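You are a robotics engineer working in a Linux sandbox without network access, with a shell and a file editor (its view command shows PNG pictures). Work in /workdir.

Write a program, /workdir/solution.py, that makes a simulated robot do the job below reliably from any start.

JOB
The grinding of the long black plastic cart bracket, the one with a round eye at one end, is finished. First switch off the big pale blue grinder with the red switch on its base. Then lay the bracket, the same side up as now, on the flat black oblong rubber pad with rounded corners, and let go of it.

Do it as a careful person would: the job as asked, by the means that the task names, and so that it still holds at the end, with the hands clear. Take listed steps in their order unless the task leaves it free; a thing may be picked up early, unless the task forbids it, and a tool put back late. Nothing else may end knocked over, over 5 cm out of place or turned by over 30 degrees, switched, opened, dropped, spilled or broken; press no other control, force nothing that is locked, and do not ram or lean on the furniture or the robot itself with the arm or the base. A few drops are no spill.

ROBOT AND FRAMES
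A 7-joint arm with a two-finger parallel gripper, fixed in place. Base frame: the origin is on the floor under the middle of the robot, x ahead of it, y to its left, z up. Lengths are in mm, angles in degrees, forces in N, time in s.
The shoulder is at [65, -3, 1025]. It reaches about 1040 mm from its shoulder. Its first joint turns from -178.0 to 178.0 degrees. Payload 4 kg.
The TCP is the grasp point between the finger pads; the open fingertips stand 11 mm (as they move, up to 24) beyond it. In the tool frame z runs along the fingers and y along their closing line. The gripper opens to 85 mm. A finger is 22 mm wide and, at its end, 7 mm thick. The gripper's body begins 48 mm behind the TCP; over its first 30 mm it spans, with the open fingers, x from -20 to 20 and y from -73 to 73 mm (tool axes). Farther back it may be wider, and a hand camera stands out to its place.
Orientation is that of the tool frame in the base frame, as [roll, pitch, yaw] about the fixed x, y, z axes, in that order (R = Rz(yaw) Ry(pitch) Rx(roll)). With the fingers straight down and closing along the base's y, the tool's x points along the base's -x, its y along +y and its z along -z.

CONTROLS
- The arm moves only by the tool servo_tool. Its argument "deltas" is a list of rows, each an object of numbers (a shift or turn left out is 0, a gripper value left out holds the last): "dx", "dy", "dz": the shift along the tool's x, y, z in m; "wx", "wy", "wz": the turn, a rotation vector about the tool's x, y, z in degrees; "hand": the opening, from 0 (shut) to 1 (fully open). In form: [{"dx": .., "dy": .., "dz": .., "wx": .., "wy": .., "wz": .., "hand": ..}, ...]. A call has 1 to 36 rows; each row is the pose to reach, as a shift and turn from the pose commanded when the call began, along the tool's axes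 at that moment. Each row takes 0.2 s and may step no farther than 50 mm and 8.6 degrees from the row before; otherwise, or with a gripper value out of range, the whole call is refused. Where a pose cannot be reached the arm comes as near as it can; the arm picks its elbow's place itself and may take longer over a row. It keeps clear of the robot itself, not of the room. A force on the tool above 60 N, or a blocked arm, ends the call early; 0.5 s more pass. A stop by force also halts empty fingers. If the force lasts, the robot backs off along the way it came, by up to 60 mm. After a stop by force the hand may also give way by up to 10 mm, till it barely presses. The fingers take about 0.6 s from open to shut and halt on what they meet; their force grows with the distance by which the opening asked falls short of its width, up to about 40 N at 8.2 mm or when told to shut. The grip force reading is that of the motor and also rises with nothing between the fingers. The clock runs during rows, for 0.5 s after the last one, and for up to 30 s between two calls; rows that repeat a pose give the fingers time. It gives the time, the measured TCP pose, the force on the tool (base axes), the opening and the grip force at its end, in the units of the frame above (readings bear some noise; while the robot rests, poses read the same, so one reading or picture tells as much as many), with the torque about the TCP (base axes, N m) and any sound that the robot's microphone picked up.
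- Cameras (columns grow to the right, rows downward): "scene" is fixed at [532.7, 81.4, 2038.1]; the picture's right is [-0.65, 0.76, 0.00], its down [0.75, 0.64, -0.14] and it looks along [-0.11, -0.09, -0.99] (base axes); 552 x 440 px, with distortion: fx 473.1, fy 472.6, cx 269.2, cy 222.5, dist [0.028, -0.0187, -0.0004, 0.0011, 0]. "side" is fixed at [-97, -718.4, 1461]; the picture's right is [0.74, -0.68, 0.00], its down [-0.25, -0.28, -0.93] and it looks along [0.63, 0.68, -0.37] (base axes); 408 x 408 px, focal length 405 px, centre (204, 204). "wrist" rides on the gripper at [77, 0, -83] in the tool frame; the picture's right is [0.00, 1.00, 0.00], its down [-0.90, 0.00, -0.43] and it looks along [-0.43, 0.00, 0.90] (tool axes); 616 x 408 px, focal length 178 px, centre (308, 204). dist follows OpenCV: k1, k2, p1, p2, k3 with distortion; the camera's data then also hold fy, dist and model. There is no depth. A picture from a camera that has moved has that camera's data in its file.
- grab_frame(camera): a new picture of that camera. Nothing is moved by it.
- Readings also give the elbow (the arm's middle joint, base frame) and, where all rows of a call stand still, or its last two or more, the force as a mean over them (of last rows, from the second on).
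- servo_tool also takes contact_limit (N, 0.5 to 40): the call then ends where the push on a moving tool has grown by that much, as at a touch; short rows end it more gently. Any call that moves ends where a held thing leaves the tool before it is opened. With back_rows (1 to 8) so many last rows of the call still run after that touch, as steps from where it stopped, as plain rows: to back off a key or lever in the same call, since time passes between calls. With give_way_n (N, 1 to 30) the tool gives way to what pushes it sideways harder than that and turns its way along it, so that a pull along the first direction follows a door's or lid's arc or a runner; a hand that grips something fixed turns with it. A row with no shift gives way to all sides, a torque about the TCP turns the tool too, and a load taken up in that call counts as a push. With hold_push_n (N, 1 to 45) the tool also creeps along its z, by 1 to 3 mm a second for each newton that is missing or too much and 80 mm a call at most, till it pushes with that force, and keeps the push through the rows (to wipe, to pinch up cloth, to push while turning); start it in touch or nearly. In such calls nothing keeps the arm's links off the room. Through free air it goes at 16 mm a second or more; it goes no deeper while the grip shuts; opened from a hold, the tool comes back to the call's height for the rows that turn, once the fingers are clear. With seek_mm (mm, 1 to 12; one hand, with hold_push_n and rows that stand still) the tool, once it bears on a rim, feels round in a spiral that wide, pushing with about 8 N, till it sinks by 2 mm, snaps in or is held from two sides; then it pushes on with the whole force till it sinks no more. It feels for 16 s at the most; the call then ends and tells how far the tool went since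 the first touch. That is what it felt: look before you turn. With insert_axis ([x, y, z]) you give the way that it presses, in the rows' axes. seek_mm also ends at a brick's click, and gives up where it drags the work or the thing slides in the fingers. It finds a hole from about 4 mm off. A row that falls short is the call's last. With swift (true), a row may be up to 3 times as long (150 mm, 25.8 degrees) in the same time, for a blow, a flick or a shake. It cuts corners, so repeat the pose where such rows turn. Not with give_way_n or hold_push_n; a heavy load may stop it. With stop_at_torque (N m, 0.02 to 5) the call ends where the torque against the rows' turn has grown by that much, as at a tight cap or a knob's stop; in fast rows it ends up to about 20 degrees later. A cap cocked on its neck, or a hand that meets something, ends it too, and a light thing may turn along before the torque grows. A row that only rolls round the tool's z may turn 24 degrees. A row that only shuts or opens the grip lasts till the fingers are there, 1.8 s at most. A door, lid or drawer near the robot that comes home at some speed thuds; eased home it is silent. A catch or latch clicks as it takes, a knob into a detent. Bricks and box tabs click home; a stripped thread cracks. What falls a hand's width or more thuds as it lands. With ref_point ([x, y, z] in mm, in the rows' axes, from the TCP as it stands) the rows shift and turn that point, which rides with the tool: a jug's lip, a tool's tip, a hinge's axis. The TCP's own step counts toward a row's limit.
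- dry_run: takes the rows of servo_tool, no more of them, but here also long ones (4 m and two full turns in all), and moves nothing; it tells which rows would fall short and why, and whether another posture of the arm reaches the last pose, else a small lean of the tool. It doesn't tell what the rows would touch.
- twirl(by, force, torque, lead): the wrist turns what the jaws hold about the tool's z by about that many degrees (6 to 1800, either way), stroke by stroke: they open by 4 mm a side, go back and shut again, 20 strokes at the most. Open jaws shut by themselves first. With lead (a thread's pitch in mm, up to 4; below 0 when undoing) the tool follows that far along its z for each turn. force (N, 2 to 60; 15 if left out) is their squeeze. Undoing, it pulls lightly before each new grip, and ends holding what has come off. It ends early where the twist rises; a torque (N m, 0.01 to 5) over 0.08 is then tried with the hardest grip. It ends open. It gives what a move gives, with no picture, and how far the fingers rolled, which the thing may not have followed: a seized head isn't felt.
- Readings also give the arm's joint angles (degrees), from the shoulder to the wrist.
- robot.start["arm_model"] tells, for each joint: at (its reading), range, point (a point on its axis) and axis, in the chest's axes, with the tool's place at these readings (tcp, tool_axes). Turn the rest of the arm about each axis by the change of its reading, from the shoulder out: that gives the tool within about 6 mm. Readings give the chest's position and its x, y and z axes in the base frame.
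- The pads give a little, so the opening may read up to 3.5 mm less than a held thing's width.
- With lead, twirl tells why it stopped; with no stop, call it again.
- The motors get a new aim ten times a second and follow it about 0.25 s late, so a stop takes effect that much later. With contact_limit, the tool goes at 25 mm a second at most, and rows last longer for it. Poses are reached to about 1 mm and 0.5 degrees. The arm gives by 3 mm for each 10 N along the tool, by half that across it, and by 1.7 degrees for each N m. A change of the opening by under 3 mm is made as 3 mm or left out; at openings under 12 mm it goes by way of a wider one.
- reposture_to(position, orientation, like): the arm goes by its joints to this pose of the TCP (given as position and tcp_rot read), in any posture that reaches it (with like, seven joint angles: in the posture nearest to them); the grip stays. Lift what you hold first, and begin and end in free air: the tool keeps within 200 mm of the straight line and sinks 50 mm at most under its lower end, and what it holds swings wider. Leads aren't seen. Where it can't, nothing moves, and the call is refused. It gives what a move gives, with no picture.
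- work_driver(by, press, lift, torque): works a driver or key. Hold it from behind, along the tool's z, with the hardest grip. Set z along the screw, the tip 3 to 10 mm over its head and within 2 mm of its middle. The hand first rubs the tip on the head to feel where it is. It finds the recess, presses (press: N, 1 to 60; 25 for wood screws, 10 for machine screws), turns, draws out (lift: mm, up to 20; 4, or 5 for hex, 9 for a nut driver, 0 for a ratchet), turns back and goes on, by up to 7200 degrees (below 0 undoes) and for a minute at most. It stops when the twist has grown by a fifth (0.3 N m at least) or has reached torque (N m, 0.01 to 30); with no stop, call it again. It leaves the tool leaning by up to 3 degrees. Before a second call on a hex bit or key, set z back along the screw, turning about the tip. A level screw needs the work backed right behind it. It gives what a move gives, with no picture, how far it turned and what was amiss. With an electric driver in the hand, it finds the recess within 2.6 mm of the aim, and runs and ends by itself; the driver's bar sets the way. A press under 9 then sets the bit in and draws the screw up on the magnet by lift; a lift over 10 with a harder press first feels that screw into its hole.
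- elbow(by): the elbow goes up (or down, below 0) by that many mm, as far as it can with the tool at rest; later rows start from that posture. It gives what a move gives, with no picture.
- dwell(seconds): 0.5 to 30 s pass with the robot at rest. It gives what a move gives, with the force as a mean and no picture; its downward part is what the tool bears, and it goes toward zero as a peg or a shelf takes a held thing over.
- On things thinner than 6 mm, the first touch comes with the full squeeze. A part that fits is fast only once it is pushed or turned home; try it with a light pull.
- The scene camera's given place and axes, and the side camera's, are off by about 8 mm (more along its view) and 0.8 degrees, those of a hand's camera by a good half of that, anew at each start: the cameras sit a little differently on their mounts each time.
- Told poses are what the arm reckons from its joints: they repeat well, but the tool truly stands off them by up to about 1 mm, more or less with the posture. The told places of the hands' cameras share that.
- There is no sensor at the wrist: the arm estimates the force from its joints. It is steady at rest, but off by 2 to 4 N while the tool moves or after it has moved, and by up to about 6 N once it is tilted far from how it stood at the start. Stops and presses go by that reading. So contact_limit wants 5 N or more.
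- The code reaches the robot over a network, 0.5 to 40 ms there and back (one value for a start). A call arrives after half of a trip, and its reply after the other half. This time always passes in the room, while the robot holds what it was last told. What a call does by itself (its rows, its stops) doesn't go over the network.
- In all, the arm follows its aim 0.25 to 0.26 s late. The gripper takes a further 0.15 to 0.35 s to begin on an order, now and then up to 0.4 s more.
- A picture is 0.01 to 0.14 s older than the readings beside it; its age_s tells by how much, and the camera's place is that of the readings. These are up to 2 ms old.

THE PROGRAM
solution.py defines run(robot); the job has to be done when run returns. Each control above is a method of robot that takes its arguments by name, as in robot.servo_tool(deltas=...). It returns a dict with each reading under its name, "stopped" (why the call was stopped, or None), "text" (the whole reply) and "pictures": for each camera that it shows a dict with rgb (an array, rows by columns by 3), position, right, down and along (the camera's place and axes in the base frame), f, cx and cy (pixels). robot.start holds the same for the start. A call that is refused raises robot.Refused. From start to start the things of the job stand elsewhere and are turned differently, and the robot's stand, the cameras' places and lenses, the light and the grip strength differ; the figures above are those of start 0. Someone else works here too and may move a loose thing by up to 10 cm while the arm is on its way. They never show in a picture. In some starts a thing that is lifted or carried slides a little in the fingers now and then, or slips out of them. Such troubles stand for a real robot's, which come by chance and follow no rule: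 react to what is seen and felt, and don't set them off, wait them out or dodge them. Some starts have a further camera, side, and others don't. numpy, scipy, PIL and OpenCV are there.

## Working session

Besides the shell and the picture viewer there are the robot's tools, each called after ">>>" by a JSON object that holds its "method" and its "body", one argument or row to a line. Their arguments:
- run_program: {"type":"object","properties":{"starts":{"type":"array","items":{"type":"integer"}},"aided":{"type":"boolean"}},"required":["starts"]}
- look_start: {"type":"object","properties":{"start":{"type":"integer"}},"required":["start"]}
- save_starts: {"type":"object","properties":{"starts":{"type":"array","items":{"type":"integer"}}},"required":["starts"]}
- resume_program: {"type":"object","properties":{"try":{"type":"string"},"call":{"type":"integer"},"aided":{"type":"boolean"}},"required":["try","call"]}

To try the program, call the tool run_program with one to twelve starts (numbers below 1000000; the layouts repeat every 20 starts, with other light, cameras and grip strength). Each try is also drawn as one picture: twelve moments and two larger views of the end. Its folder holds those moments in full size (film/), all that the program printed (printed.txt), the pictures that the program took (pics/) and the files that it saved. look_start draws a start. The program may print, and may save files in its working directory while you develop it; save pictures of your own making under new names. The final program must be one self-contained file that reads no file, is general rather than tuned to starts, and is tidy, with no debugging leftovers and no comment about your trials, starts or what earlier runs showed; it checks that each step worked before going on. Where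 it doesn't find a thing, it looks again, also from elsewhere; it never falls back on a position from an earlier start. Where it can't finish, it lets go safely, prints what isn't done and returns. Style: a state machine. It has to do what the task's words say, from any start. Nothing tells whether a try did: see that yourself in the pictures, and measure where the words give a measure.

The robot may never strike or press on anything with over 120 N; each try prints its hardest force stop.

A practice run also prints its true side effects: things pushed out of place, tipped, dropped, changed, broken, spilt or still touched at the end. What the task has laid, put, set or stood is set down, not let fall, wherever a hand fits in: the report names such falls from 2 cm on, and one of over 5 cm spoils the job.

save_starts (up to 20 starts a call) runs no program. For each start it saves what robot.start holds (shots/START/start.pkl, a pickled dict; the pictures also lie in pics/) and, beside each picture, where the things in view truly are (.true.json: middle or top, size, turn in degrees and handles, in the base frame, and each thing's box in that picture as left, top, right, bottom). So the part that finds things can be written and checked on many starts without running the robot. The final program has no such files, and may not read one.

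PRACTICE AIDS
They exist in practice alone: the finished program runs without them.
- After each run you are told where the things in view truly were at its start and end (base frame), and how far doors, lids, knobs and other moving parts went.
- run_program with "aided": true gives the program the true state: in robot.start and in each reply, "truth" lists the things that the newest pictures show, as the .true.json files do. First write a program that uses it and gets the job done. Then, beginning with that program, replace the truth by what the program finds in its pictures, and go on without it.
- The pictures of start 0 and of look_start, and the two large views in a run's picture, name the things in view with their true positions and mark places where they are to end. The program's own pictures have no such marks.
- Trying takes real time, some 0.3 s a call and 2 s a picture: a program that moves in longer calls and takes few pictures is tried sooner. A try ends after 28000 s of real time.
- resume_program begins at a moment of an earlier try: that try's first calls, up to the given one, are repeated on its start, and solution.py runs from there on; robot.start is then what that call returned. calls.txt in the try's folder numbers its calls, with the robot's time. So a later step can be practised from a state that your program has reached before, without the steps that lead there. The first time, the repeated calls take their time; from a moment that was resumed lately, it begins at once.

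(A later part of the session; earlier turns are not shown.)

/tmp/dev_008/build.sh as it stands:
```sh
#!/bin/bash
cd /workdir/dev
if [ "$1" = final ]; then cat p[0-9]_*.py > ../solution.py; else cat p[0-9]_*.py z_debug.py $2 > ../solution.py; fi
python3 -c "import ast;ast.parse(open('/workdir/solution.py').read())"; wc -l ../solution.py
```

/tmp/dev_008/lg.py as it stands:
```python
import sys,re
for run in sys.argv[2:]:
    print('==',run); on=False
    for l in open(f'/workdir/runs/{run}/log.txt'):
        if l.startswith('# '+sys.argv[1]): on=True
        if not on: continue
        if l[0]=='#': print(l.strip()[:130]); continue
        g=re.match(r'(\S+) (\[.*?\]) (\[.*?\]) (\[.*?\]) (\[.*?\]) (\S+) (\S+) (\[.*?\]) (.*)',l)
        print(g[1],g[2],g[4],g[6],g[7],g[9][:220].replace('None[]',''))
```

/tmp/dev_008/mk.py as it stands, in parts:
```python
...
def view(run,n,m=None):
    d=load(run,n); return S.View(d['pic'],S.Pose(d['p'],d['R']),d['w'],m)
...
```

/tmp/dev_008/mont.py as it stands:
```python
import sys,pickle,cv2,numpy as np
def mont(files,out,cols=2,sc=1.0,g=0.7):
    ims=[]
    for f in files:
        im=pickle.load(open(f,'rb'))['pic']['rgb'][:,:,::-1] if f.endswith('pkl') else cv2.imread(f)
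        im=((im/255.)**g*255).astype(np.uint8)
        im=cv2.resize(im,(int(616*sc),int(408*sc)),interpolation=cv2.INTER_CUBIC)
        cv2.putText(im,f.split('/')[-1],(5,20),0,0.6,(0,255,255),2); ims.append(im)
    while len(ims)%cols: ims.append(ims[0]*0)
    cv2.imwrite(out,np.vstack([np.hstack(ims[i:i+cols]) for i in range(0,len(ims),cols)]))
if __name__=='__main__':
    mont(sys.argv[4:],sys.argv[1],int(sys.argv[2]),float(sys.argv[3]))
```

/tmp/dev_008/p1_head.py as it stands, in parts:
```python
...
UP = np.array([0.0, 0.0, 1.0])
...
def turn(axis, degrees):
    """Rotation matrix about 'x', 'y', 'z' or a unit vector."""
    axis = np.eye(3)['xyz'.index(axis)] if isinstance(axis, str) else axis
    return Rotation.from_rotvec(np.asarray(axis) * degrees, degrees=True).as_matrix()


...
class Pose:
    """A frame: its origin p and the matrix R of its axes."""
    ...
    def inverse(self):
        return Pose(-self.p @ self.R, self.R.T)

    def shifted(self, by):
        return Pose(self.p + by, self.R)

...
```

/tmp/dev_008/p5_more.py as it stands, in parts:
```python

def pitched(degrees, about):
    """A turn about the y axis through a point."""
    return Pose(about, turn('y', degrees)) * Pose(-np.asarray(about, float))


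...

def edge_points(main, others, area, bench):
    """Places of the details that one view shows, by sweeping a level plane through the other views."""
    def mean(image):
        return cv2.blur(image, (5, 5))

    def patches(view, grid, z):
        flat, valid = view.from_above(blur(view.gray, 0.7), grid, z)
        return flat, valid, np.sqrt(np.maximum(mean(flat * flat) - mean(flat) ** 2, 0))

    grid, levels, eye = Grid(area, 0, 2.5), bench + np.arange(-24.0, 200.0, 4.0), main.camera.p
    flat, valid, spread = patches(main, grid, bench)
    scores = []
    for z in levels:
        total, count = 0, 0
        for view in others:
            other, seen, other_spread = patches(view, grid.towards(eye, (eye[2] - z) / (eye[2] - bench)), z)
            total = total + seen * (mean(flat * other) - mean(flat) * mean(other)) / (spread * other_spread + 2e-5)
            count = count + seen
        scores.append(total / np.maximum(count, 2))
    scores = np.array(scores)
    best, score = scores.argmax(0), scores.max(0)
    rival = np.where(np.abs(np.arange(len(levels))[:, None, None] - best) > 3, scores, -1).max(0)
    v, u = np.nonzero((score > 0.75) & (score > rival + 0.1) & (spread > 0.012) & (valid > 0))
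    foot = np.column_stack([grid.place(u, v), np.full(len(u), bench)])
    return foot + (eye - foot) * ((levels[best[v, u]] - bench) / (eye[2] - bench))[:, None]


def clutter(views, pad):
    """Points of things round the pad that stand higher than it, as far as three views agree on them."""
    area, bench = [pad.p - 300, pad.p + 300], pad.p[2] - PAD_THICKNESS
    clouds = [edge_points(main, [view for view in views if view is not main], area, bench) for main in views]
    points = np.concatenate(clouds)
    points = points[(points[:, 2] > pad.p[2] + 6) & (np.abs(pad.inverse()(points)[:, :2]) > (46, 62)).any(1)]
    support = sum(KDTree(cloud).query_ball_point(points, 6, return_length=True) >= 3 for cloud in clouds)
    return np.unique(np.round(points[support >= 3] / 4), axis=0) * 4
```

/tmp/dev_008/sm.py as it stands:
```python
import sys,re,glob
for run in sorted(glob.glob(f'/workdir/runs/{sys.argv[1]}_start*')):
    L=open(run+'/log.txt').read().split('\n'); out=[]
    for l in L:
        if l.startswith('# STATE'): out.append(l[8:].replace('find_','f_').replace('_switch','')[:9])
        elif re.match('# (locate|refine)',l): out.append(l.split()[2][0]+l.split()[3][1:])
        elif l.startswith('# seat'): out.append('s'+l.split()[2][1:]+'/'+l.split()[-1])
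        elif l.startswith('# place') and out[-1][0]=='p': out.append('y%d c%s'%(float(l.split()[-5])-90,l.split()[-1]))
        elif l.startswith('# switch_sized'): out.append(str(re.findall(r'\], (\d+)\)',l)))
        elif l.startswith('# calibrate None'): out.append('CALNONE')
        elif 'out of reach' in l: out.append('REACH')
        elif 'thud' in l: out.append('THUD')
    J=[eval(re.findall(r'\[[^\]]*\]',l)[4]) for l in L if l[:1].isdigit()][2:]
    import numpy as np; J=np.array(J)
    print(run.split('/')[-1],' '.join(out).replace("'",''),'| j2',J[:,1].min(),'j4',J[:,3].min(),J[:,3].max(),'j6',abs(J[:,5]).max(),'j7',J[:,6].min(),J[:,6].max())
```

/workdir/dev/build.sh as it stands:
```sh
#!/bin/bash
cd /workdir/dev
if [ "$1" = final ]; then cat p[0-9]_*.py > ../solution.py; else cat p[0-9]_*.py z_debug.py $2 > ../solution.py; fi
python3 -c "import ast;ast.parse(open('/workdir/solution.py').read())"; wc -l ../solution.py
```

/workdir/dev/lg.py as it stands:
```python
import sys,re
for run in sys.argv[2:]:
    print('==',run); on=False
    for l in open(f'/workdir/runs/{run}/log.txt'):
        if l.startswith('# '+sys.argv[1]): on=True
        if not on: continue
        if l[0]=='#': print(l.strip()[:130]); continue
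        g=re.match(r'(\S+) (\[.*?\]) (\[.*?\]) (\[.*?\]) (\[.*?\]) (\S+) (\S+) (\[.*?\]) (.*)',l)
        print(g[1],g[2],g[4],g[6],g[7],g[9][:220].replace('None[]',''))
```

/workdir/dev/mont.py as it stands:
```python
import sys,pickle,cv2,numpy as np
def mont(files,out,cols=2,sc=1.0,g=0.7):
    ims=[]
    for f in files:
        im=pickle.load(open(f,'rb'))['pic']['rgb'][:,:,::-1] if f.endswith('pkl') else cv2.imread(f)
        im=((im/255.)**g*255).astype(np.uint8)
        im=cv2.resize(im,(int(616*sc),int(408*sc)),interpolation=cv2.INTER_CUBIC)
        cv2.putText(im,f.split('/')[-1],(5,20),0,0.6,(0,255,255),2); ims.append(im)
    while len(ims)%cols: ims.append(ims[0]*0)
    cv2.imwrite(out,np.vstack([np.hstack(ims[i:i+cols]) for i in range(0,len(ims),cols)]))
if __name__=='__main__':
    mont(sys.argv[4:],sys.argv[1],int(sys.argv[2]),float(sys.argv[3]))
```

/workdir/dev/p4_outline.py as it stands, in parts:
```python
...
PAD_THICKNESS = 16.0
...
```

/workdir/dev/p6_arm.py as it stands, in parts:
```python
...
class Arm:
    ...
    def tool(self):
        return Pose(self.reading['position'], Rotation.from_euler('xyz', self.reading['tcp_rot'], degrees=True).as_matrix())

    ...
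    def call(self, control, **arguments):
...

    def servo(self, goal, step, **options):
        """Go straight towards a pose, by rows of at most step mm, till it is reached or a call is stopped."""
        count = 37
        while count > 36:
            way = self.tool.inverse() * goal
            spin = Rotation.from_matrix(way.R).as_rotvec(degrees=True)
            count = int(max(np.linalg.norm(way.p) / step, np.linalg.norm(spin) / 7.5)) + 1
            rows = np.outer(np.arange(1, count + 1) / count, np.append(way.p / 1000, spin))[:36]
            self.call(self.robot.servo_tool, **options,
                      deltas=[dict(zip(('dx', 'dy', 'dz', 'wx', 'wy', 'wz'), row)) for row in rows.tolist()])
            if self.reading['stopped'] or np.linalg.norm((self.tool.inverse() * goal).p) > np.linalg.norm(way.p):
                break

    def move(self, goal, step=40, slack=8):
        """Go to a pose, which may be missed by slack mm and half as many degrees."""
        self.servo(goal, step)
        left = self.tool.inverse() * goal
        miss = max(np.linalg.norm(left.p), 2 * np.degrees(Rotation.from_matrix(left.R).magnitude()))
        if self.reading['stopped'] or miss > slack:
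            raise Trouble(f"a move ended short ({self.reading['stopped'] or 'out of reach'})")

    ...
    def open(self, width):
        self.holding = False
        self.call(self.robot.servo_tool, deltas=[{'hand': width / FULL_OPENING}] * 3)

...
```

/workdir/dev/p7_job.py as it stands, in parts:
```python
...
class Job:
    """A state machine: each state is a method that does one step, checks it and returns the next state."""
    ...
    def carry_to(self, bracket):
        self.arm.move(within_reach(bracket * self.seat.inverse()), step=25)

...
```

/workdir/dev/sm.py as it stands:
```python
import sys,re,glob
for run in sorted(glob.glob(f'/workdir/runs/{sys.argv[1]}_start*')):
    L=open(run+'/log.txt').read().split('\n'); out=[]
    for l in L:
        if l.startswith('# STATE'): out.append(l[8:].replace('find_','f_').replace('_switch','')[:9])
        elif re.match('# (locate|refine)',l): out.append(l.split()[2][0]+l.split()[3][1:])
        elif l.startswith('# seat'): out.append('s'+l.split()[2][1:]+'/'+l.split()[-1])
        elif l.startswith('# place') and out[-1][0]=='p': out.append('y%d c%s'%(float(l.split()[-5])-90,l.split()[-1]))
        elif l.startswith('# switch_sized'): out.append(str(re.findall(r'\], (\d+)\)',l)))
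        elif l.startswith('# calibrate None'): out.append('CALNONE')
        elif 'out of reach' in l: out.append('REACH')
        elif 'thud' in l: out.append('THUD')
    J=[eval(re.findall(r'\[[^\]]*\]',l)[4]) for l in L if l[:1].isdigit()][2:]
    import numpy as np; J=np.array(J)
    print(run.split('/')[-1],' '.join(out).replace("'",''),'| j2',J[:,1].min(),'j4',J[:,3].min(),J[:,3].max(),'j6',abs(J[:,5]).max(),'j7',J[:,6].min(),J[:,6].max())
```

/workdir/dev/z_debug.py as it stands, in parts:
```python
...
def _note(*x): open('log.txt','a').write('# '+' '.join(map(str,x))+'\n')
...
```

```bash
cd /workdir/dev; python3 - <<'E'
def sub(f,a,b):
    s=open(f).read(); assert s.count(a)==1,(f,a,s.count(a)); open(f,'w').write(s.replace(a,b))
s=open('p5_more.py').read()
s=s[:s.index('def clutter(')]+'''def clutter(views, pad):
    """Points of things round the pad that stand higher than it, as far as three views agree on them."""
    def neighbours(main):
        return sorted(views, key=lambda view: np.linalg.norm(view.camera.p - main.camera.p))[1:4]

    def near(cloud, points, radius):
        return KDTree(cloud).query_ball_point(points, radius, return_length=True)

    area, bench = [pad.p - 300, pad.p + 300], pad.p[2] - PAD_THICKNESS
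    clouds = [edge_points(main, neighbours(main), area, bench) for main in views]
    points = np.concatenate(clouds)
    points = points[(points[:, 2] > pad.p[2] + 6) & (np.abs(pad.inverse()(points)[:, :2]) > (46, 62)).any(1)]
    points = points[sum(near(cloud, points, 6) >= 3 for cloud in clouds) >= 3]
    points = np.unique(np.round(points / 4), axis=0) * 4
    return points[near(points, points, 20) >= 12]
'''
s=s.replace('''def pitched(degrees, about):''','''# ---------------------------------------------------------------- the bracket in the hand

def pitched(degrees, about):''')
s=s.replace('''def edge_points(''','''# ---------------------------------------------------------------- what stands on the bench

def edge_points(''')
open('p5_more.py','w').write(s)
s=open('p6_arm.py').read()
a=s.index('    def servo('); b=s.index('    def move(')
s=s[:a]+'''    def servo(self, goal, step, **options):
        """Go straight towards a pose, by rows of about step mm."""
        way = self.tool.inverse() * goal
        spin = Rotation.from_matrix(way.R).as_rotvec(degrees=True)
        count = min(int(max(np.linalg.norm(way.p) / step, np.linalg.norm(spin) / 7.5)) + 1, 36)
        rows = np.outer(np.arange(1, count + 1) / count, np.append(way.p / 1000, spin))
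        self.call(self.robot.servo_tool, **options,
                  deltas=[dict(zip(('dx', 'dy', 'dz', 'wx', 'wy', 'wz'), row)) for row in rows.tolist()])

'''+s[b:]
open('p6_arm.py','w').write(s)
E
python3 - <<'E'
import numpy as np
from scipy.spatial import KDTree
e=np.zeros((0,3)); p=np.ones((2,3))
for a,b in ((e,e),(e,p),(p,e)):
    try: print(KDTree(a).query_ball_point(b,3,return_length=True))
    except Exception as x: print('ERR',x)
print(np.unique(e,axis=0).shape)
E
cat > f_inj.py <<'E'


# ---- injected faults (dev only), chosen by the order in FAULTS through the pad's place
import os as _os
_FAULT=[None]
_fp=Job.find_pad
def _find_pad(self):
    r=_fp(self)
    if _FAULT[0] is None:
        q=self.grinder.inverse()(self.pad.p)[:2]
        _FAULT[0]=min(FAULTS,key=lambda k:np.linalg.norm(q-k)); _FAULT[0]=FAULTS[_FAULT[0]]; _note('FAULT',_FAULT[0])
        if _FAULT[0][0]=='pad': self.pad=self.pad.shifted(np.array([*_FAULT[0][1],0.]))
    return r
_find_pad.__name__='find_pad'; Job.find_pad=_find_pad
def _loosen(arm,w):
    arm.call(arm.robot.servo_tool,deltas=[{'hand':w/85}]*4)
_lift=Job.lift
def _lift2(self):
    k=_FAULT[0]; arm=self.arm
    if k[0]=='light':
        _FAULT[0]=('none',); _loosen(arm,k[1])
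        arm.move(arm.tool.shifted(45*UP),step=5)
    return _lift(self)
_lift2.__name__='lift'; Job.lift=_lift2
_aim=Job.aim
def _aim2(self):
    k=_FAULT[0]; arm=self.arm
    if k[0]=='drop':
        _FAULT[0]=('none',)
        self.carry_to(self.place*Pose(k[1],turn('z',k[2])))
        _loosen(arm,50); arm.move(arm.tool.shifted(40*UP)); _loosen(arm,0)
    return _aim(self)
_aim2.__name__='aim'; Job.aim=_aim2
E
cat > f1.py <<'E'
FAULTS={(16,-597):('pad',(-45,80)),(14,-592+40):('light',36.5),(41,-613):('drop',(90,20,25),10),(-12,-647):('drop',(30,-30,45),0)}
E
cat f_inj.py f1.py > /tmp/f.py; ./build.sh "" /tmp/f.py
```

```text
[]
[0 0]
[]
(0, 3)
1034 ../solution.py
```

>>> {"method": "run_program", "body": {
  "starts": [1,12,6,0]
}}

```text
start 1: the program ran to its end; ended at 107 s after 83 calls; force stops 0; side effects: none; picture: runs/010_start1/film.png
truly, at the start (base frame, mm): big grinder switch middle [523.0, 275.0, 952.0], turned to 25.0 degrees (shut -25.0, open 25.0); cracked cart bracket middle [475.0, 71.0, 1053.0], turned -90.0 degrees; rubber pad middle [539.0, -322.0, 908.0], turned 110.0 degrees; big grinder right eye shield middle [611.0, 70.0, 1199.0], turned to 160.0 degrees (shut -48.0, open 160.0); coarse grinding wheel middle [620.0, 70.0, 1062.0], turned to 128839.4 degrees (shut 0.0, open 360.0); big grinder left eye shield middle [513.0, 520.0, 1145.0], turned to -48.0 degrees (shut -48.0, open 160.0); backing pad middle [535.0, 28.0, 912.0], turned -90.0 degrees
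truly, at the end (base frame, mm): big grinder switch middle [523.0, 275.0, 942.0], turned to -24.9 degrees (shut -25.0, open 25.0); cracked cart bracket middle [539.0, -327.0, 935.0], turned -90.0 degrees; rubber pad middle [539.0, -322.0, 908.0], turned 110.0 degrees; drill bit middle [506.0, -170.0, 902.0], turned 6.0 degrees; drill bit middle [504.0, -164.0, 902.0], turned 6.0 degrees; drill bit middle [503.0, -157.0, 902.0], turned 6.0 degrees; drill bit middle [502.0, -150.0, 902.0], turned 6.0 degrees; drill bit middle [501.0, -144.0, 902.0], turned 6.0 degrees; drill bit middle [500.0, -137.0, 902.0], turned 6.0 degrees; drill bit middle [498.0, -131.0, 902.0], turned 6.0 degrees; hex nut middle [611.0, -152.0, 909.0], turned 17.0 degrees; shallow tin middle [620.0, -144.0, 915.0], turned -90.0 degrees; washer middle [632.0, -142.0, 905.0], turned -149.0 degrees; hex nut middle [636.0, -129.0, 909.0], turned -165.0 degrees; steel shim middle [685.0, -270.0, 901.0], turned -66.0 degrees; tin can middle [699.0, -374.0, 967.0], turned -90.0 degrees
truly, parts that move: big grinder switch turns from -25 (shut) to 25 (open) degrees: 25 at the start, -24.9 to 25 on the way, -24.9 at the end; big grinder right eye shield turns from -48 (shut) to 160 (open) degrees: 160 at the start, 160 to 160 on the way, 160 at the end; coarse grinding wheel turns from 0 (shut) to 360 (open) degrees: 128839 at the start, 128839 to 1.10194e+06 on the way, 1.10194e+06 at the end; big grinder left eye shield turns from -48 (shut) to 160 (open) degrees: -48 at the start, -48 to -48 on the way, -48 at the end; fine grinding wheel turns from 0 (shut) to 360 (open) degrees: 271028 at the start, 271028 to 1.10135e+06 on the way, 1.10135e+06 at the end; small grinder right eye shield turns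 from -48 (shut) to 160 (open) degrees: 160 at the start, 160 to 160 on the way, 160 at the end; small grinding wheel turns from 0 (shut) to 360 (open) degrees: 0 at the start, 0 to 0 on the way, 0 at the end
Done.

start 12: the program ran to its end; ended at 146 s after 111 calls; force stops 0; side effects: none; picture: runs/010_start12/film.png
truly, at the start (base frame, mm): big grinder switch middle [573.0, 225.0, 952.0], turned to 25.0 degrees (shut -25.0, open 25.0); cracked cart bracket middle [525.0, 21.0, 1053.0], turned -90.0 degrees; rubber pad middle [578.0, -321.0, 908.0], turned -49.0 degrees; big grinder right eye shield middle [661.0, 20.0, 1199.0], turned to 160.0 degrees (shut -48.0, open 160.0); coarse grinding wheel middle [670.0, 20.0, 1062.0], turned to 128631.5 degrees (shut 0.0, open 360.0); backing pad middle [585.0, -22.0, 912.0], turned -90.0 degrees; drill bit middle [548.0, -181.0, 902.0], turned 6.0 degrees; drill bit middle [550.0, -187.0, 902.0], turned 6.0 degrees; drill bit middle [551.0, -194.0, 902.0], turned 6.0 degrees; drill bit middle [552.0, -201.0, 902.0], turned 6.0 degrees; drill bit middle [553.0, -207.0, 902.0], turned 6.0 degrees; drill bit middle [554.0, -214.0, 902.0], turned 6.0 degrees; drill bit middle [556.0, -220.0, 902.0], turned 6.0 degrees
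truly, at the end (base frame, mm): big grinder switch middle [573.0, 225.0, 942.0], turned to -24.9 degrees (shut -25.0, open 25.0); cracked cart bracket middle [526.0, 21.0, 1053.0], turned -90.0 degrees; rubber pad middle [578.0, -321.0, 908.0], turned -49.0 degrees; wide tape roll middle [651.0, -557.0, 946.0], turned -90.0 degrees; tin can middle [749.0, -424.0, 967.0], turned -90.0 degrees; welding rod stub middle [744.0, -425.0, 941.0], turned -81.0 degrees; welding rod stub middle [759.0, -423.0, 942.0], turned -85.0 degrees; bent steel pipe middle [595.0, -651.0, 909.0], turned -90.0 degrees; steel pin middle [679.0, -667.0, 905.0], turned 7.0 degrees; steel shim middle [735.0, -320.0, 901.0], turned -66.0 degrees; long screw middle [595.0, -693.0, 903.0], turned -32.0 degrees; white filler rod middle [780.0, -350.0, 904.0], turned 13.0 degrees; plastic plug middle [678.0, -701.0, 903.0], turned -90.0 degrees; drill bit middle [556.0, -220.0, 902.0], turned 6.0 degrees; drill bit middle [554.0, -214.0, 902.0], turned 6.0 degrees; drill bit middle [553.0, -207.0, 902.0], turned 6.0 degrees
truly, parts that move: big grinder switch turns from -25 (shut) to 25 (open) degrees: 25 at the start, -24.9 to 25 on the way, -24.9 at the end; big grinder right eye shield turns from -48 (shut) to 160 (open) degrees: 160 at the start, 160 to 160 on the way, 160 at the end; coarse grinding wheel turns from 0 (shut) to 360 (open) degrees: 128632 at the start, 128632 to 1.12227e+06 on the way, 1.12227e+06 at the end; big grinder left eye shield turns from -48 (shut) to 160 (open) degrees: -48 at the start, -48 to -48 on the way, -48 at the end; fine grinding wheel turns from 0 (shut) to 360 (open) degrees: 294515 at the start, 294515 to 1.12058e+06 on the way, 1.12058e+06 at the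 end; small grinder right eye shield turns from -48 (shut) to 160 (open) degrees: 160 at the start, 160 to 160 on the way, 160 at the end; small grinding wheel turns from 0 (shut) to 360 (open) degrees: 0 at the start, 0 to 0 on the way, 0 at the end
the bracket was not found
Not done: the bracket is not laid on the pad.

start 6: the program ran to its end; ended at 136 s after 99 calls; force stops 0; side effects: bracket tipped; picture: runs/010_start6/film.png
truly, at the start (base frame, mm): big grinder switch middle [523.0, 225.0, 952.0], turned to 25.0 degrees (shut -25.0, open 25.0); cracked cart bracket middle [475.0, 21.0, 1053.0], turned -90.0 degrees; rubber pad middle [564.0, -388.0, 908.0], turned -178.0 degrees; drill bit middle [503.0, -207.0, 902.0], turned 6.0 degrees; drill bit middle [502.0, -200.0, 902.0], turned 6.0 degrees; drill bit middle [504.0, -214.0, 902.0], turned 6.0 degrees; drill bit middle [501.0, -194.0, 902.0], turned 6.0 degrees; drill bit middle [506.0, -220.0, 902.0], turned 6.0 degrees; drill bit middle [500.0, -187.0, 902.0], turned 6.0 degrees; drill bit middle [498.0, -181.0, 902.0], turned 6.0 degrees; big grinder right eye shield middle [611.0, 20.0, 1199.0], turned to 160.0 degrees (shut -48.0, open 160.0)
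truly, at the end (base frame, mm): big grinder switch middle [523.0, 225.0, 942.0], turned to -24.9 degrees (shut -25.0, open 25.0); cracked cart bracket middle [525.0, -291.0, 930.0], turned -88.0 degrees; rubber pad middle [564.0, -388.0, 908.0], turned -178.0 degrees; wide tape roll middle [601.0, -557.0, 946.0], turned -90.0 degrees; tin can middle [699.0, -424.0, 967.0], turned -90.0 degrees; bent steel pipe middle [545.0, -651.0, 909.0], turned -90.0 degrees; steel shim middle [685.0, -320.0, 901.0], turned -66.0 degrees; white filler rod middle [730.0, -350.0, 904.0], turned 13.0 degrees; steel pin middle [629.0, -667.0, 905.0], turned 7.0 degrees; long screw middle [545.0, -693.0, 903.0], turned -32.0 degrees; wood offcut middle [816.0, -482.0, 914.0], turned 48.0 degrees; plastic plug middle [628.0, -701.0, 903.0], turned -90.0 degrees; pump oil can middle [883.0, -526.0, 954.0], turned 48.0 degrees; drill bit middle [506.0, -220.0, 902.0], turned 6.0 degrees; hex nut middle [611.0, -202.0, 909.0], turned 17.0 degrees; drill bit middle [500.0, -210.0, 902.0], turned 7.0 degrees
truly, parts that move: big grinder switch turns from -25 (shut) to 25 (open) degrees: 25 at the start, -24.9 to 25 on the way, -24.9 at the end; big grinder right eye shield turns from -48 (shut) to 160 (open) degrees: 160 at the start, 160 to 160 on the way, 160 at the end; big grinder left eye shield turns from -48 (shut) to 160 (open) degrees: -48 at the start, -48 to -48 on the way, -48 at the end; coarse grinding wheel turns from 0 (shut) to 360 (open) degrees: 425852 at the start, 425852 to 1.28118e+06 on the way, 1.28118e+06 at the end; fine grinding wheel turns from 0 (shut) to 360 (open) degrees: 460344 at the start, 460344 to 1.28118e+06 on the way, 1.28118e+06 at the end; small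 grinder right eye shield turns from -48 (shut) to 160 (open) degrees: 160 at the start, 160 to 160 on the way, 160 at the end; small grinding wheel turns from 0 (shut) to 360 (open) degrees: 0 at the start, 0 to 0 on the way, 0 at the end
the bracket slipped out of the fingers
the bracket was not found
Not done: the bracket is not laid on the pad.

start 0: the program ran to its end; ended at 164 s after 126 calls; force stops 0; side effects: none; picture: runs/010_start0/film.png
truly, at the start (base frame, mm): big grinder switch middle [623.0, 275.0, 952.0], turned to 25.0 degrees (shut -25.0, open 25.0); cracked cart bracket middle [575.0, 71.0, 1053.0], turned -90.0 degrees; rubber pad middle [611.0, -372.0, 908.0], turned -86.0 degrees; big grinder left eye shield middle [613.0, 520.0, 1145.0], turned to -48.0 degrees (shut -48.0, open 160.0)
truly, at the end (base frame, mm): big grinder switch middle [623.0, 275.0, 942.0], turned to -24.9 degrees (shut -25.0, open 25.0); cracked cart bracket middle [609.0, -378.0, 935.0], turned -90.0 degrees; rubber pad middle [611.0, -372.0, 908.0], turned -86.0 degrees; drill bit middle [606.0, -170.0, 902.0], turned 6.0 degrees; drill bit middle [604.0, -164.0, 902.0], turned 6.0 degrees; drill bit middle [603.0, -157.0, 902.0], turned 6.0 degrees; drill bit middle [602.0, -150.0, 902.0], turned 6.0 degrees; drill bit middle [601.0, -144.0, 902.0], turned 6.0 degrees; drill bit middle [600.0, -137.0, 902.0], turned 6.0 degrees; drill bit middle [598.0, -131.0, 902.0], turned 6.0 degrees; wide tape roll middle [701.0, -507.0, 946.0], turned -90.0 degrees; hex nut middle [711.0, -152.0, 909.0], turned 17.0 degrees; tin can middle [799.0, -374.0, 967.0], turned -90.0 degrees; welding rod stub middle [794.0, -375.0, 941.0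], turned -81.0 degrees; shallow tin middle [720.0, -144.0, 915.0], turned -90.0 degrees; welding rod stub middle [798.0, -374.0, 939.0], turned -89.0 degrees
truly, parts that move: big grinder switch turns from -25 (shut) to 25 (open) degrees: 25 at the start, -24.9 to 25 on the way, -24.9 at the end; big grinder left eye shield turns from -48 (shut) to 160 (open) degrees: -48 at the start, -48 to -48 on the way, -48 at the end; big grinder right eye shield turns from -48 (shut) to 160 (open) degrees: 160 at the start, 160 to 160 on the way, 160 at the end; coarse grinding wheel turns from 0 (shut) to 360 (open) degrees: 228834 at the start, 228834 to 1.13804e+06 on the way, 1.13804e+06 at the end; fine grinding wheel turns from 0 (shut) to 360 (open) degrees: 359980 at the start, 359980 to 1.13804e+06 on the way, 1.13804e+06 at the end; small grinder right eye shield turns from -48 (shut) to 160 (open) degrees: 160 at the start, 160 to 160 on the way, 160 at the end; small grinding wheel turns from 0 (shut) to 360 (open) degrees: 0 at the start, 0 to 0 on the way, 0 at the end
the bracket slipped out of the fingers
Done.
```

```bash
cd /workdir/dev; python3 sm.py 010; python3 lg.py "STATE find_bracket" 010_start12 | head -48 | cut -c1-200; python3 lg.py "STATE aim" 010_start6 | grep -v "^# view" | cut -c1-260 | head -34
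```

```text
010_start0 f_grinder calibrate inspect [137] press inspect [313] leave f_pad p.83 f_bracket b.90 grasp b.91 lift back_off f_bracket b.57 b.63 search_be b.90 o.91 f_pad p.76 grasp b.87 lift aim s.78/5.0 p.92 y0 c0.0 set_down s.78/4.3 check_res b.95 p.81 | j2 -18.8 j4 20.9 124.5 j6 112.3 j7 -122.7 121.5
010_start1 f_grinder calibrate inspect [158] press inspect [325] leave f_pad p.94 f_bracket b.91 grasp b.90 lift aim s.94/0.8 p.25 y0 c0.0 follow_pa s.95/1.3 s.97/0.4 p.94 aim s.90/1.1 p.95 y0 c0.0 set_down s.92/1.0 check_res b.93 p.94 | j2 -19.0 j4 55.3 135.2 j6 112.8 j7 -150.4 121.8
010_start12 f_grinder calibrate inspect [142] press inspect [339] leave f_pad p.84 f_bracket b.90 grasp b.90 lift aim s.28/26.5 p.81 y0 c0.0 set_down s.09/5.5 follow_pa s.08/12.9 s.25/74.2 p.82 aim s.11/26.6 p.86 y0 c0.0 set_down s.09/6.0 check_res b.41 p.91 search_be b.32 b.33 give_up | j2 -18.9 j4 20.8 134.3 j6 109.1 j7 -136.1 121.6
010_start6 f_grinder calibrate inspect [142] press inspect [324] leave f_pad p.90 f_bracket b.91 grasp b.91 lift back_off f_bracket b.53 b.62 search_be b.67 b.71 give_up | j2 -18.9 j4 22.5 139.6 j6 111.4 j7 -145.1 121.9
== 010_start12
# STATE find_bracket
67.7 [499.8, -80.2, 1118.4] [-0.7, 0.6, -0.7] 85.1 0.2 
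69.8 [493.8, 48.3, 1139.3] [-0.9, -0.8, 0.9] 85.1 0.1 
# view 17 []
70.7 [478.0, 119.4, 1124.5] [0.5, -0.1, -0.1] 85.1 0.1 
# view 18 []
# locate bracket 0.90 [525.7, 21.9, 1031.2] yaw 89.9 tilt 0.0
# STATE grasp
72.8 [477.8, 118.9, 1124.9] [-1.6, -2.0, 0.7] 56.4 0.1 None['mean force: [-1.52, -1.97, 0.69]']
74.5 [525.1, 77.2, 1114.5] [-1.7, 1.0, -0.3] 56.4 0.1 
# view 19 []
# refine bracket 0.90 [525.4, 20.7, 1031.2] yaw 89.9 tilt 0.0
77.7 [526.1, 44.7, 1061.7] [-1.4, -0.1, 1.6] 56.4 0.0 
79.7 [525.9, 45.0, 1061.8] [-0.8, 0.1, 1.7] 36.0 39.1 None['mean force: [-0.97, -0.01, 1.7]']
# view 20 []
# place [578.7, -326.4, 912.0] yaw 90.0 tilt 0.0 crowd 0.0
82.0 [525.9, 45.0, 1061.8] [-0.9, 0.0, 1.8] 36.3 0.0 None['mean force: [-0.83, 0.01, 1.7]']
85.1 [525.7, 45.0, 1106.8] [-0.5, -0.9, 0.9] 36.3 0.0 
# STATE lift
86.2 [526.0, 44.6, 1121.2] [-2.2, -0.6, -1.2] 36.3 0.0 
87.3 [521.4, 45.1, 1120.4] [-1.3, 0.1, -0.8] 36.3 0.2 
89.4 [520.3, -151.7, 1121.1] [-1.6, -0.5, 0.0] 36.3 0.1 
91.1 [573.9, -205.1, 1012.0] [0.9, -0.6, 0.4] 36.3 0.0 
# STATE aim
93.2 [618.9, -271.5, 987.1] [-0.4, 0.4, -1.1] 36.3 0.0 
# view 21 []
# seat_in_hand 0.28 [3.5, 0.0, 43.6] yaw 0.0 tilt 26.5
# refine pad 0.81 [577.4, -321.4, 912.0] yaw -52.6 tilt 0.0
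# place [578.7, -326.4, 912.0] yaw 90.0 tilt 0.0 crowd 0.0
# STATE set_down
94.7 [579.2, -302.1, 964.0] [-1.7, 0.3, 0.5] 36.3 0.0 
# view 22 []
# seat_in_hand 0.09 [-5.3, 0.0, -15.2] yaw 0.0 tilt 5.5
96.0 [578.4, -302.4, 951.7] [0.4, -0.3, 0.8] 36.3 0.1 
98.7 [579.7, -302.8, 941.1] [-0.8, -1.2, 3.0] 36.3 0.4 stopped in row 10: the force on the tool changed by as much as was asked; the commanded pose now lies on the row's line, as far along as the tool
100.0 [579.5, -302.1, 940.3] [-0.1, -1.5, 9.9] 37.0 0.8 
101.0 [577.6, -301.9, 980.6] [-2.2, 0.1, 0.8] 36.3 0.1 
# STATE follow_pad
103.3 [629.6, -242.6, 1071.6] [1.0, 0.2, 0.2] 36.3 0.1 
# view 23 []
# seat_in_hand 0.08 [8.5, -0.0, -83.1] yaw -0.0 tilt 12.9
105.0 [529.2, -242.3, 1073.3] [0.0, -0.4, -0.7] 36.3 0.1 
# view 24 []
# seat_in_hand 0.25 [-29.7, -0.0, -119.3] yaw -0.0 tilt 74.2
# locate pad 0.82 [578.7, -320.9, 912.0] yaw -53.4 tilt 0.0
# STATE aim
107.8 [619.6, -272.1, 987.0] [-2.1, -1.1, 0.1] 36.3 0.1 
== 010_start6
```

```bash
cd /workdir/dev; python3 lg.py "STATE lift" 010_start6 | cut -c1-200 | head -42; ls ../runs/010_start6 | tr '\n' ' '; python3 mont.py /workdir/pics/b.png 2 1.0 ../runs/010_start6/v2{6,7,8,9}.pkl; grep -n "" ../runs/010_start1/calls.txt | sed -n '58,70p' | cut -c1-140
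```

```text
== 010_start6
# STATE lift
90.2 [476.2, 44.5, 1078.6] [1.1, -0.3, -3.3] 35.9 31.6 
91.4 [470.9, 45.7, 1078.5] [2.0, -1.2, -2.7] 35.9 30.6 
93.5 [470.2, -152.5, 1078.3] [2.6, 1.1, -2.4] 35.9 31.3 
95.0 [524.0, -204.8, 1010.4] [2.2, 0.5, -2.0] 35.9 31.4 
96.3 [568.1, -277.4, 970.3] [1.5, 0.6, -1.4] 35.9 30.7 
98.1 [567.9, -277.3, 970.4] [0.8, 0.1, 0.8] 50.0 0.5 None['mean force: [1.11, -0.02, 0.3]']
98.8 [567.8, -276.8, 1010.7] [1.4, 0.9, -0.3] 50.0 0.1 
100.7 [568.2, -276.9, 1010.8] [1.0, 1.0, -0.1] 0.0 26.1 None['mean force: [1.16, 0.92, -0.06]']
# STATE back_off
102.4 [568.2, -277.0, 1010.9] [0.9, 0.8, 0.0] 56.4 0.1 None['mean force: [1.14, 0.89, -0.03]']
104.0 [570.9, -237.2, 1080.1] [1.3, -0.3, -1.1] 56.7 0.1 
105.5 [570.9, -237.3, 1079.9] [1.4, -0.4, -0.9] 85.3 0.0 None['mean force: [1.25, -0.37, -0.91]']
# STATE find_bracket
107.2 [448.7, -81.1, 1120.4] [1.4, -0.6, -0.2] 85.3 0.1 
108.7 [444.7, 48.8, 1140.0] [1.6, 0.4, 0.0] 85.3 0.0 
# view 21 []
109.8 [428.9, 119.2, 1125.3] [1.6, 1.4, -0.9] 85.3 0.0 
# view 22 []
# locate bracket 0.53 [428.2, 112.6, 1032.5] yaw 93.3 tilt 0.0
111.5 [393.9, 18.8, 1150.0] [2.3, 1.4, -0.5] 85.3 0.1 
# view 23 []
113.0 [383.7, 148.7, 1139.2] [2.9, 0.1, -1.3] 85.3 0.1 
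# view 24 []
# locate bracket 0.62 [444.2, 85.0, 1029.9] yaw 93.2 tilt 0.0
# STATE search_bench
115.2 [448.0, -82.0, 1121.4] [1.1, 0.0, -0.5] 85.3 0.0 
# view 25 []
116.8 [545.2, -170.6, 1109.6] [1.3, 0.5, 0.9] 85.3 0.0 
# view 26 []
118.1 [453.1, -251.5, 1119.8] [1.0, 0.0, -0.2] 85.3 0.0 
# view 27 []
119.5 [544.5, -330.9, 1101.1] [1.1, 0.8, -0.2] 85.3 0.1 
# view 28 []
120.7 [479.0, -390.8, 1115.4] [2.7, 1.1, 1.1] 85.3 0.0 
# view 29 []
121.8 [549.3, -455.6, 1104.7] [0.9, 1.8, -0.2] 85.3 0.0 
# view 30 []
# locate bracket 0.67 [527.6, -287.5, 911.8] yaw 91.7 tilt 1.1
129.9 [493.5, -191.9, 1168.8] [0.7, 0.7, -0.5] 85.3 0.1 
# view 31 []
calls.txt film film.png log.txt pics printed.txt solution.py tops.npy v00.pkl v01.pkl v02.pkl v03.pkl v04.pkl v05.pkl v06.pkl v07.pkl v08.pkl v09.pkl v10.pkl v11.pkl v12.pkl v13.pkl v14.pkl v15.pkl v16.pkl v17.pkl v18.pkl v19.pkl v20.pkl v21.pkl v22.pkl v23.pkl v24.pkl v25.pkl v26.pkl v27.pkl v28.pkl v29.pkl v30.pkl v31.pkl v32.pkl v33.pkl v34.pkl 58:58 79.9 s servo_tool
59:59 80.0 s grab_frame
60:60 81.6 s servo_tool
61:61 82.7 s servo_tool
62:62 85.0 s servo_tool
63:63 86.5 s servo_tool
64:64 87.5 s servo_tool
65:65 87.5 s grab_frame
66:66 89.1 s servo_tool
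67:67 89.1 s grab_frame
68:68 90.7 s servo_tool
69:69 90.8 s grab_frame
70:70 93.9 s servo_tool
```

View /workdir/pics/b.png

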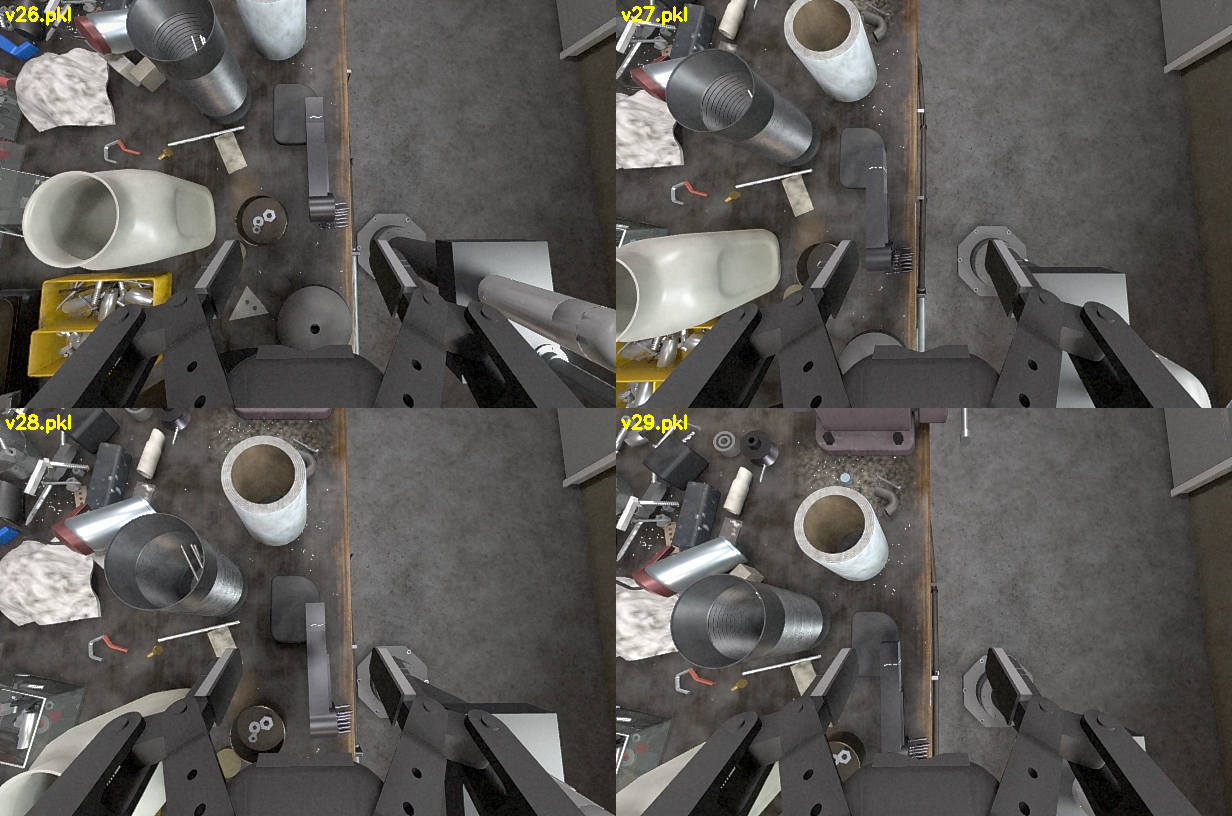

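```bash
cd /workdir; cat > solution.py <<'E'
def show(r): print(r['t'],r['position'],r['gripper_width'],r['grip_force'],'| stopped:',r['stopped'],'|',[l for l in r['text'].split('\n') if l.split(':')[0] not in ('t','position','tcp_rot','wrist_force','moment','gripper_width','grip_force','joint angles','elbow','chest position','chest axes') and not l.startswith('joints allow')])
def run(robot):
    show(robot.start)
    show(robot.servo_tool(deltas=[{'hand':35.3/85}]*4))
    for k in range(3):
        r=robot.servo_tool(deltas=[{'dz':-0.004*i*.866,'dx':-0.004*i*.5} for i in range(1,6)]); show(r)
        if r['stopped']: break
E
```

```text
(no output)
```

>>> {"method": "resume_program", "body": {
  "try": "010_start1",
  "call": 59
}}

```text
start 1: the program ran to its end; ended at 86 s after 4 calls; force stops 0; side effects: bracket is still touched; bracket doesn't lie flat; picture: runs/011_start1/film.png
truly, at the start (base frame, mm): big grinder switch middle [523.0, 275.0, 952.0], turned to 25.0 degrees (shut -25.0, open 25.0); cracked cart bracket middle [475.0, 71.0, 1053.0], turned -90.0 degrees; rubber pad middle [539.0, -322.0, 908.0], turned 110.0 degrees; big grinder right eye shield middle [611.0, 70.0, 1199.0], turned to 160.0 degrees (shut -48.0, open 160.0); coarse grinding wheel middle [620.0, 70.0, 1062.0], turned to 128839.4 degrees (shut 0.0, open 360.0); big grinder left eye shield middle [513.0, 520.0, 1145.0], turned to -48.0 degrees (shut -48.0, open 160.0); backing pad middle [535.0, 28.0, 912.0], turned -90.0 degrees
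truly, at the end (base frame, mm): big grinder switch middle [523.0, 275.0, 942.0], turned to -24.9 degrees (shut -25.0, open 25.0); cracked cart bracket middle [475.0, 126.0, 1075.0], turned -90.0 degrees; rubber pad middle [539.0, -322.0, 908.0], turned 110.0 degrees; coarse grinding wheel middle [620.0, 70.0, 1062.0], turned to 1101938.9 degrees (shut 0.0, open 360.0); big grinder right eye shield middle [611.0, 70.0, 1199.0], turned to 160.0 degrees (shut -48.0, open 160.0); backing pad middle [535.0, 28.0, 912.0], turned -90.0 degrees; gusset plate middle [655.0, 10.0, 901.0], turned -50.0 degrees; drill bit middle [498.0, -131.0, 902.0], turned 6.0 degrees; solder spool middle [702.0, -37.0, 915.0], turned -55.0 degrees; drill bit middle [500.0, -137.0, 902.0], turned 6.0 degrees; drill bit middle [501.0, -144.0, 902.0], turned 6.0 degrees; drill bit middle [502.0, -150.0, 902.0], turned 6.0 degrees; drill bit middle [503.0, -157.0, 902.0], turned 6.0 degrees; brass cap middle [674.0, -89.0, 904.0], turned -90.0 degrees; drill bit middle [504.0, -164.0, 902.0], turned 6.0 degrees; hex nut middle [636.0, -129.0, 909.0], turned -165.0 degrees
truly, parts that move: big grinder switch turns from -25 (shut) to 25 (open) degrees: 25 at the start, -24.9 to 25 on the way, -24.9 at the end; big grinder right eye shield turns from -48 (shut) to 160 (open) degrees: 160 at the start, 160 to 160 on the way, 160 at the end; coarse grinding wheel turns from 0 (shut) to 360 (open) degrees: 128839 at the start, 128839 to 1.10194e+06 on the way, 1.10194e+06 at the end; big grinder left eye shield turns from -48 (shut) to 160 (open) degrees: -48 at the start, -48 to -48 on the way, -48 at the end; fine grinding wheel turns from 0 (shut) to 360 (open) degrees: 271028 at the start,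 271028 to 1.10135e+06 on the way, 1.10135e+06 at the end; small grinder right eye shield turns from -48 (shut) to 160 (open) degrees: 160 at the start, 160 to 160 on the way, 160 at the end; small grinding wheel turns from 0 (shut) to 360 (open) degrees: 0 at the start, 0 to 0 on the way, 0 at the end
80.0 [475.0, 95.1, 1063.5] 36.0 32.7 | stopped: None | ['taken']
81.8 [475.0, 95.1, 1063.4] 36.0 1.9 | stopped: None | ['mean force: [-0.46, -0.49, -0.92]']
83.4 [475.3, 112.0, 1073.2] 36.0 2.3 | stopped: None | []
84.9 [474.8, 129.7, 1083.6] 36.0 2.1 | stopped: None | []
86.4 [475.0, 146.8, 1093.0] 36.0 1.8 | stopped: None | []
```

```bash
cd /workdir; cat > solution.py <<'E'
def show(r): print(r['t'],r['position'],r['gripper_width'],r['grip_force'],'| stopped:',r['stopped'],'|',[l for l in r['text'].split('\n') if l.split(':')[0] not in ('t','position','tcp_rot','wrist_force','moment','gripper_width','grip_force','joint angles','elbow','chest position','chest axes') and not l.startswith('joints allow')])
def run(robot):
    show(robot.servo_tool(deltas=[{'hand':35.62/85}]*4))
    for k in range(3):
        r=robot.servo_tool(deltas=[{'dz':-0.004*i*.866,'dx':0.004*i*.5} for i in range(1,6)]); show(r)
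        if r['stopped']: break
E
```

```text
(no output)
```

>>> {"method": "resume_program", "body": {
  "try": "010_start1",
  "call": 59
}}

```text
start 1: the program ran to its end; ended at 86 s after 4 calls; force stops 0; side effects: none; picture: runs/012_start1/film.png
truly, at the start (base frame, mm): big grinder switch middle [523.0, 275.0, 952.0], turned to 25.0 degrees (shut -25.0, open 25.0); cracked cart bracket middle [475.0, 71.0, 1053.0], turned -90.0 degrees; rubber pad middle [539.0, -322.0, 908.0], turned 110.0 degrees; big grinder right eye shield middle [611.0, 70.0, 1199.0], turned to 160.0 degrees (shut -48.0, open 160.0); coarse grinding wheel middle [620.0, 70.0, 1062.0], turned to 128839.4 degrees (shut 0.0, open 360.0); big grinder left eye shield middle [513.0, 520.0, 1145.0], turned to -48.0 degrees (shut -48.0, open 160.0); backing pad middle [535.0, 28.0, 912.0], turned -90.0 degrees
truly, at the end (base frame, mm): big grinder switch middle [523.0, 275.0, 942.0], turned to -24.9 degrees (shut -25.0, open 25.0); cracked cart bracket middle [475.0, 71.0, 1053.0], turned -90.0 degrees; rubber pad middle [539.0, -322.0, 908.0], turned 110.0 degrees; big grinder right eye shield middle [611.0, 70.0, 1199.0], turned to 160.0 degrees (shut -48.0, open 160.0); coarse grinding wheel middle [620.0, 70.0, 1062.0], turned to 1101938.9 degrees (shut 0.0, open 360.0); backing pad middle [535.0, 28.0, 912.0], turned -90.0 degrees; gusset plate middle [655.0, 10.0, 901.0], turned -50.0 degrees; drill bit middle [498.0, -131.0, 902.0], turned 6.0 degrees; drill bit middle [500.0, -137.0, 902.0], turned 6.0 degrees; drill bit middle [501.0, -144.0, 902.0], turned 6.0 degrees; drill bit middle [502.0, -150.0, 902.0], turned 6.0 degrees; solder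 spool middle [702.0, -37.0, 915.0], turned -55.0 degrees; drill bit middle [503.0, -157.0, 902.0], turned 6.0 degrees; drill bit middle [504.0, -164.0, 902.0], turned 6.0 degrees; drill bit middle [506.0, -170.0, 902.0], turned 6.0 degrees; brass cap middle [674.0, -89.0, 904.0], turned -90.0 degrees
truly, parts that move: big grinder switch turns from -25 (shut) to 25 (open) degrees: 25 at the start, -24.9 to 25 on the way, -24.9 at the end; big grinder right eye shield turns from -48 (shut) to 160 (open) degrees: 160 at the start, 160 to 160 on the way, 160 at the end; coarse grinding wheel turns from 0 (shut) to 360 (open) degrees: 128839 at the start, 128839 to 1.10194e+06 on the way, 1.10194e+06 at the end; big grinder left eye shield turns from -48 (shut) to 160 (open) degrees: -48 at the start, -48 to -48 on the way, -48 at the end
81.8 [475.2, 94.9, 1063.3] 36.0 0.0 | stopped: None | ['mean force: [-0.43, -0.48, -0.9]']
83.4 [475.0, 94.8, 1083.4] 36.0 0.1 | stopped: None | []
84.9 [475.0, 94.5, 1103.3] 36.0 0.1 | stopped: None | []
86.4 [474.9, 95.2, 1123.7] 36.0 0.0 | stopped: None | []
```

```bash
cd /workdir; cat > solution.py <<'E'
def show(r): print(r['t'],r['position'],r['gripper_width'],r['grip_force'],'| stopped:',r['stopped'],'|',[l for l in r['text'].split('\n') if l.split(':')[0] not in ('t','position','tcp_rot','wrist_force','moment','gripper_width','grip_force','joint angles','elbow','chest position','chest axes') and not l.startswith('joints allow')])
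def up(h): return {'dz':-h*.866/1000,'dx':h*.5/1000}
def run(robot):
    show(robot.servo_tool(deltas=[{'hand':35.36/85}]*4))
    for k in range(3):
        r=robot.servo_tool(deltas=[up(h) for h in [4,8,12,12,60,60,15,15,70,70,15,15,70,70,15,15,0]],swift=True); show(r)
        if r['stopped']: break
E
```

```text
(no output)
```

>>> {"method": "resume_program", "body": {
  "try": "010_start1",
  "call": 59
}}

```text
start 1: the program ran to its end; ended at 94 s after 4 calls; force stops 0; side effects: bracket tipped; bracket doesn't lie flat; picture: runs/013_start1/film.png
truly, at the start (base frame, mm): big grinder switch middle [523.0, 275.0, 952.0], turned to 25.0 degrees (shut -25.0, open 25.0); cracked cart bracket middle [475.0, 71.0, 1053.0], turned -90.0 degrees; rubber pad middle [539.0, -322.0, 908.0], turned 110.0 degrees; big grinder right eye shield middle [611.0, 70.0, 1199.0], turned to 160.0 degrees (shut -48.0, open 160.0); coarse grinding wheel middle [620.0, 70.0, 1062.0], turned to 128839.4 degrees (shut 0.0, open 360.0); big grinder left eye shield middle [513.0, 520.0, 1145.0], turned to -48.0 degrees (shut -48.0, open 160.0); backing pad middle [535.0, 28.0, 912.0], turned -90.0 degrees
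truly, at the end (base frame, mm): big grinder switch middle [523.0, 275.0, 942.0], turned to -24.9 degrees (shut -25.0, open 25.0); cracked cart bracket middle [476.0, 163.0, 995.0], turned -90.0 degrees; rubber pad middle [539.0, -322.0, 908.0], turned 110.0 degrees; coarse grinding wheel middle [620.0, 70.0, 1062.0], turned to 1101938.9 degrees (shut 0.0, open 360.0); backing pad middle [535.0, 28.0, 912.0], turned -90.0 degrees; big grinder right eye shield middle [611.0, 70.0, 1199.0], turned to 160.0 degrees (shut -48.0, open 160.0); gusset plate middle [655.0, 10.0, 901.0], turned -50.0 degrees; drill bit middle [498.0, -131.0, 902.0], turned 6.0 degrees; drill bit middle [500.0, -137.0, 902.0], turned 6.0 degrees; drill bit middle [501.0, -144.0, 902.0], turned 6.0 degrees; drill bit middle [502.0, -150.0, 902.0], turned 6.0 degrees; drill bit middle [503.0, -157.0, 902.0], turned 6.0 degrees; solder spool middle [702.0, -37.0, 915.0], turned -55.0 degrees; drill bit middle [504.0, -164.0, 902.0], turned 6.0 degrees; drill bit middle [506.0, -170.0, 902.0], turned 6.0 degrees; brass cap middle [674.0, -89.0, 904.0], turned -90.0 degrees
truly, parts that move: big grinder switch turns from -25 (shut) to 25 (open) degrees: 25 at the start, -24.9 to 25 on the way, -24.9 at the end; big grinder right eye shield turns from -48 (shut) to 160 (open) degrees: 160 at the start, 160 to 160 on the way, 160 at the end; coarse grinding wheel turns from 0 (shut) to 360 (open) degrees: 128839 at the start, 128839 to 1.10194e+06 on the way, 1.10194e+06 at the end; big grinder left eye shield turns from -48 (shut) to 160 (open) degrees: -48 at the start, -48 to -48 on the way, -48 at the end
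81.8 [475.2, 94.9, 1063.3] 36.0 2.3 | stopped: None | ['mean force: [-0.46, -0.49, -0.92]']
85.8 [475.3, 95.4, 1063.6] 35.5 1.3 | stopped: None | []
89.7 [474.4, 95.1, 1063.4] 35.2 0.0 | stopped: None | []
93.6 [475.2, 95.1, 1063.3] 35.2 0.1 | stopped: None | []
```

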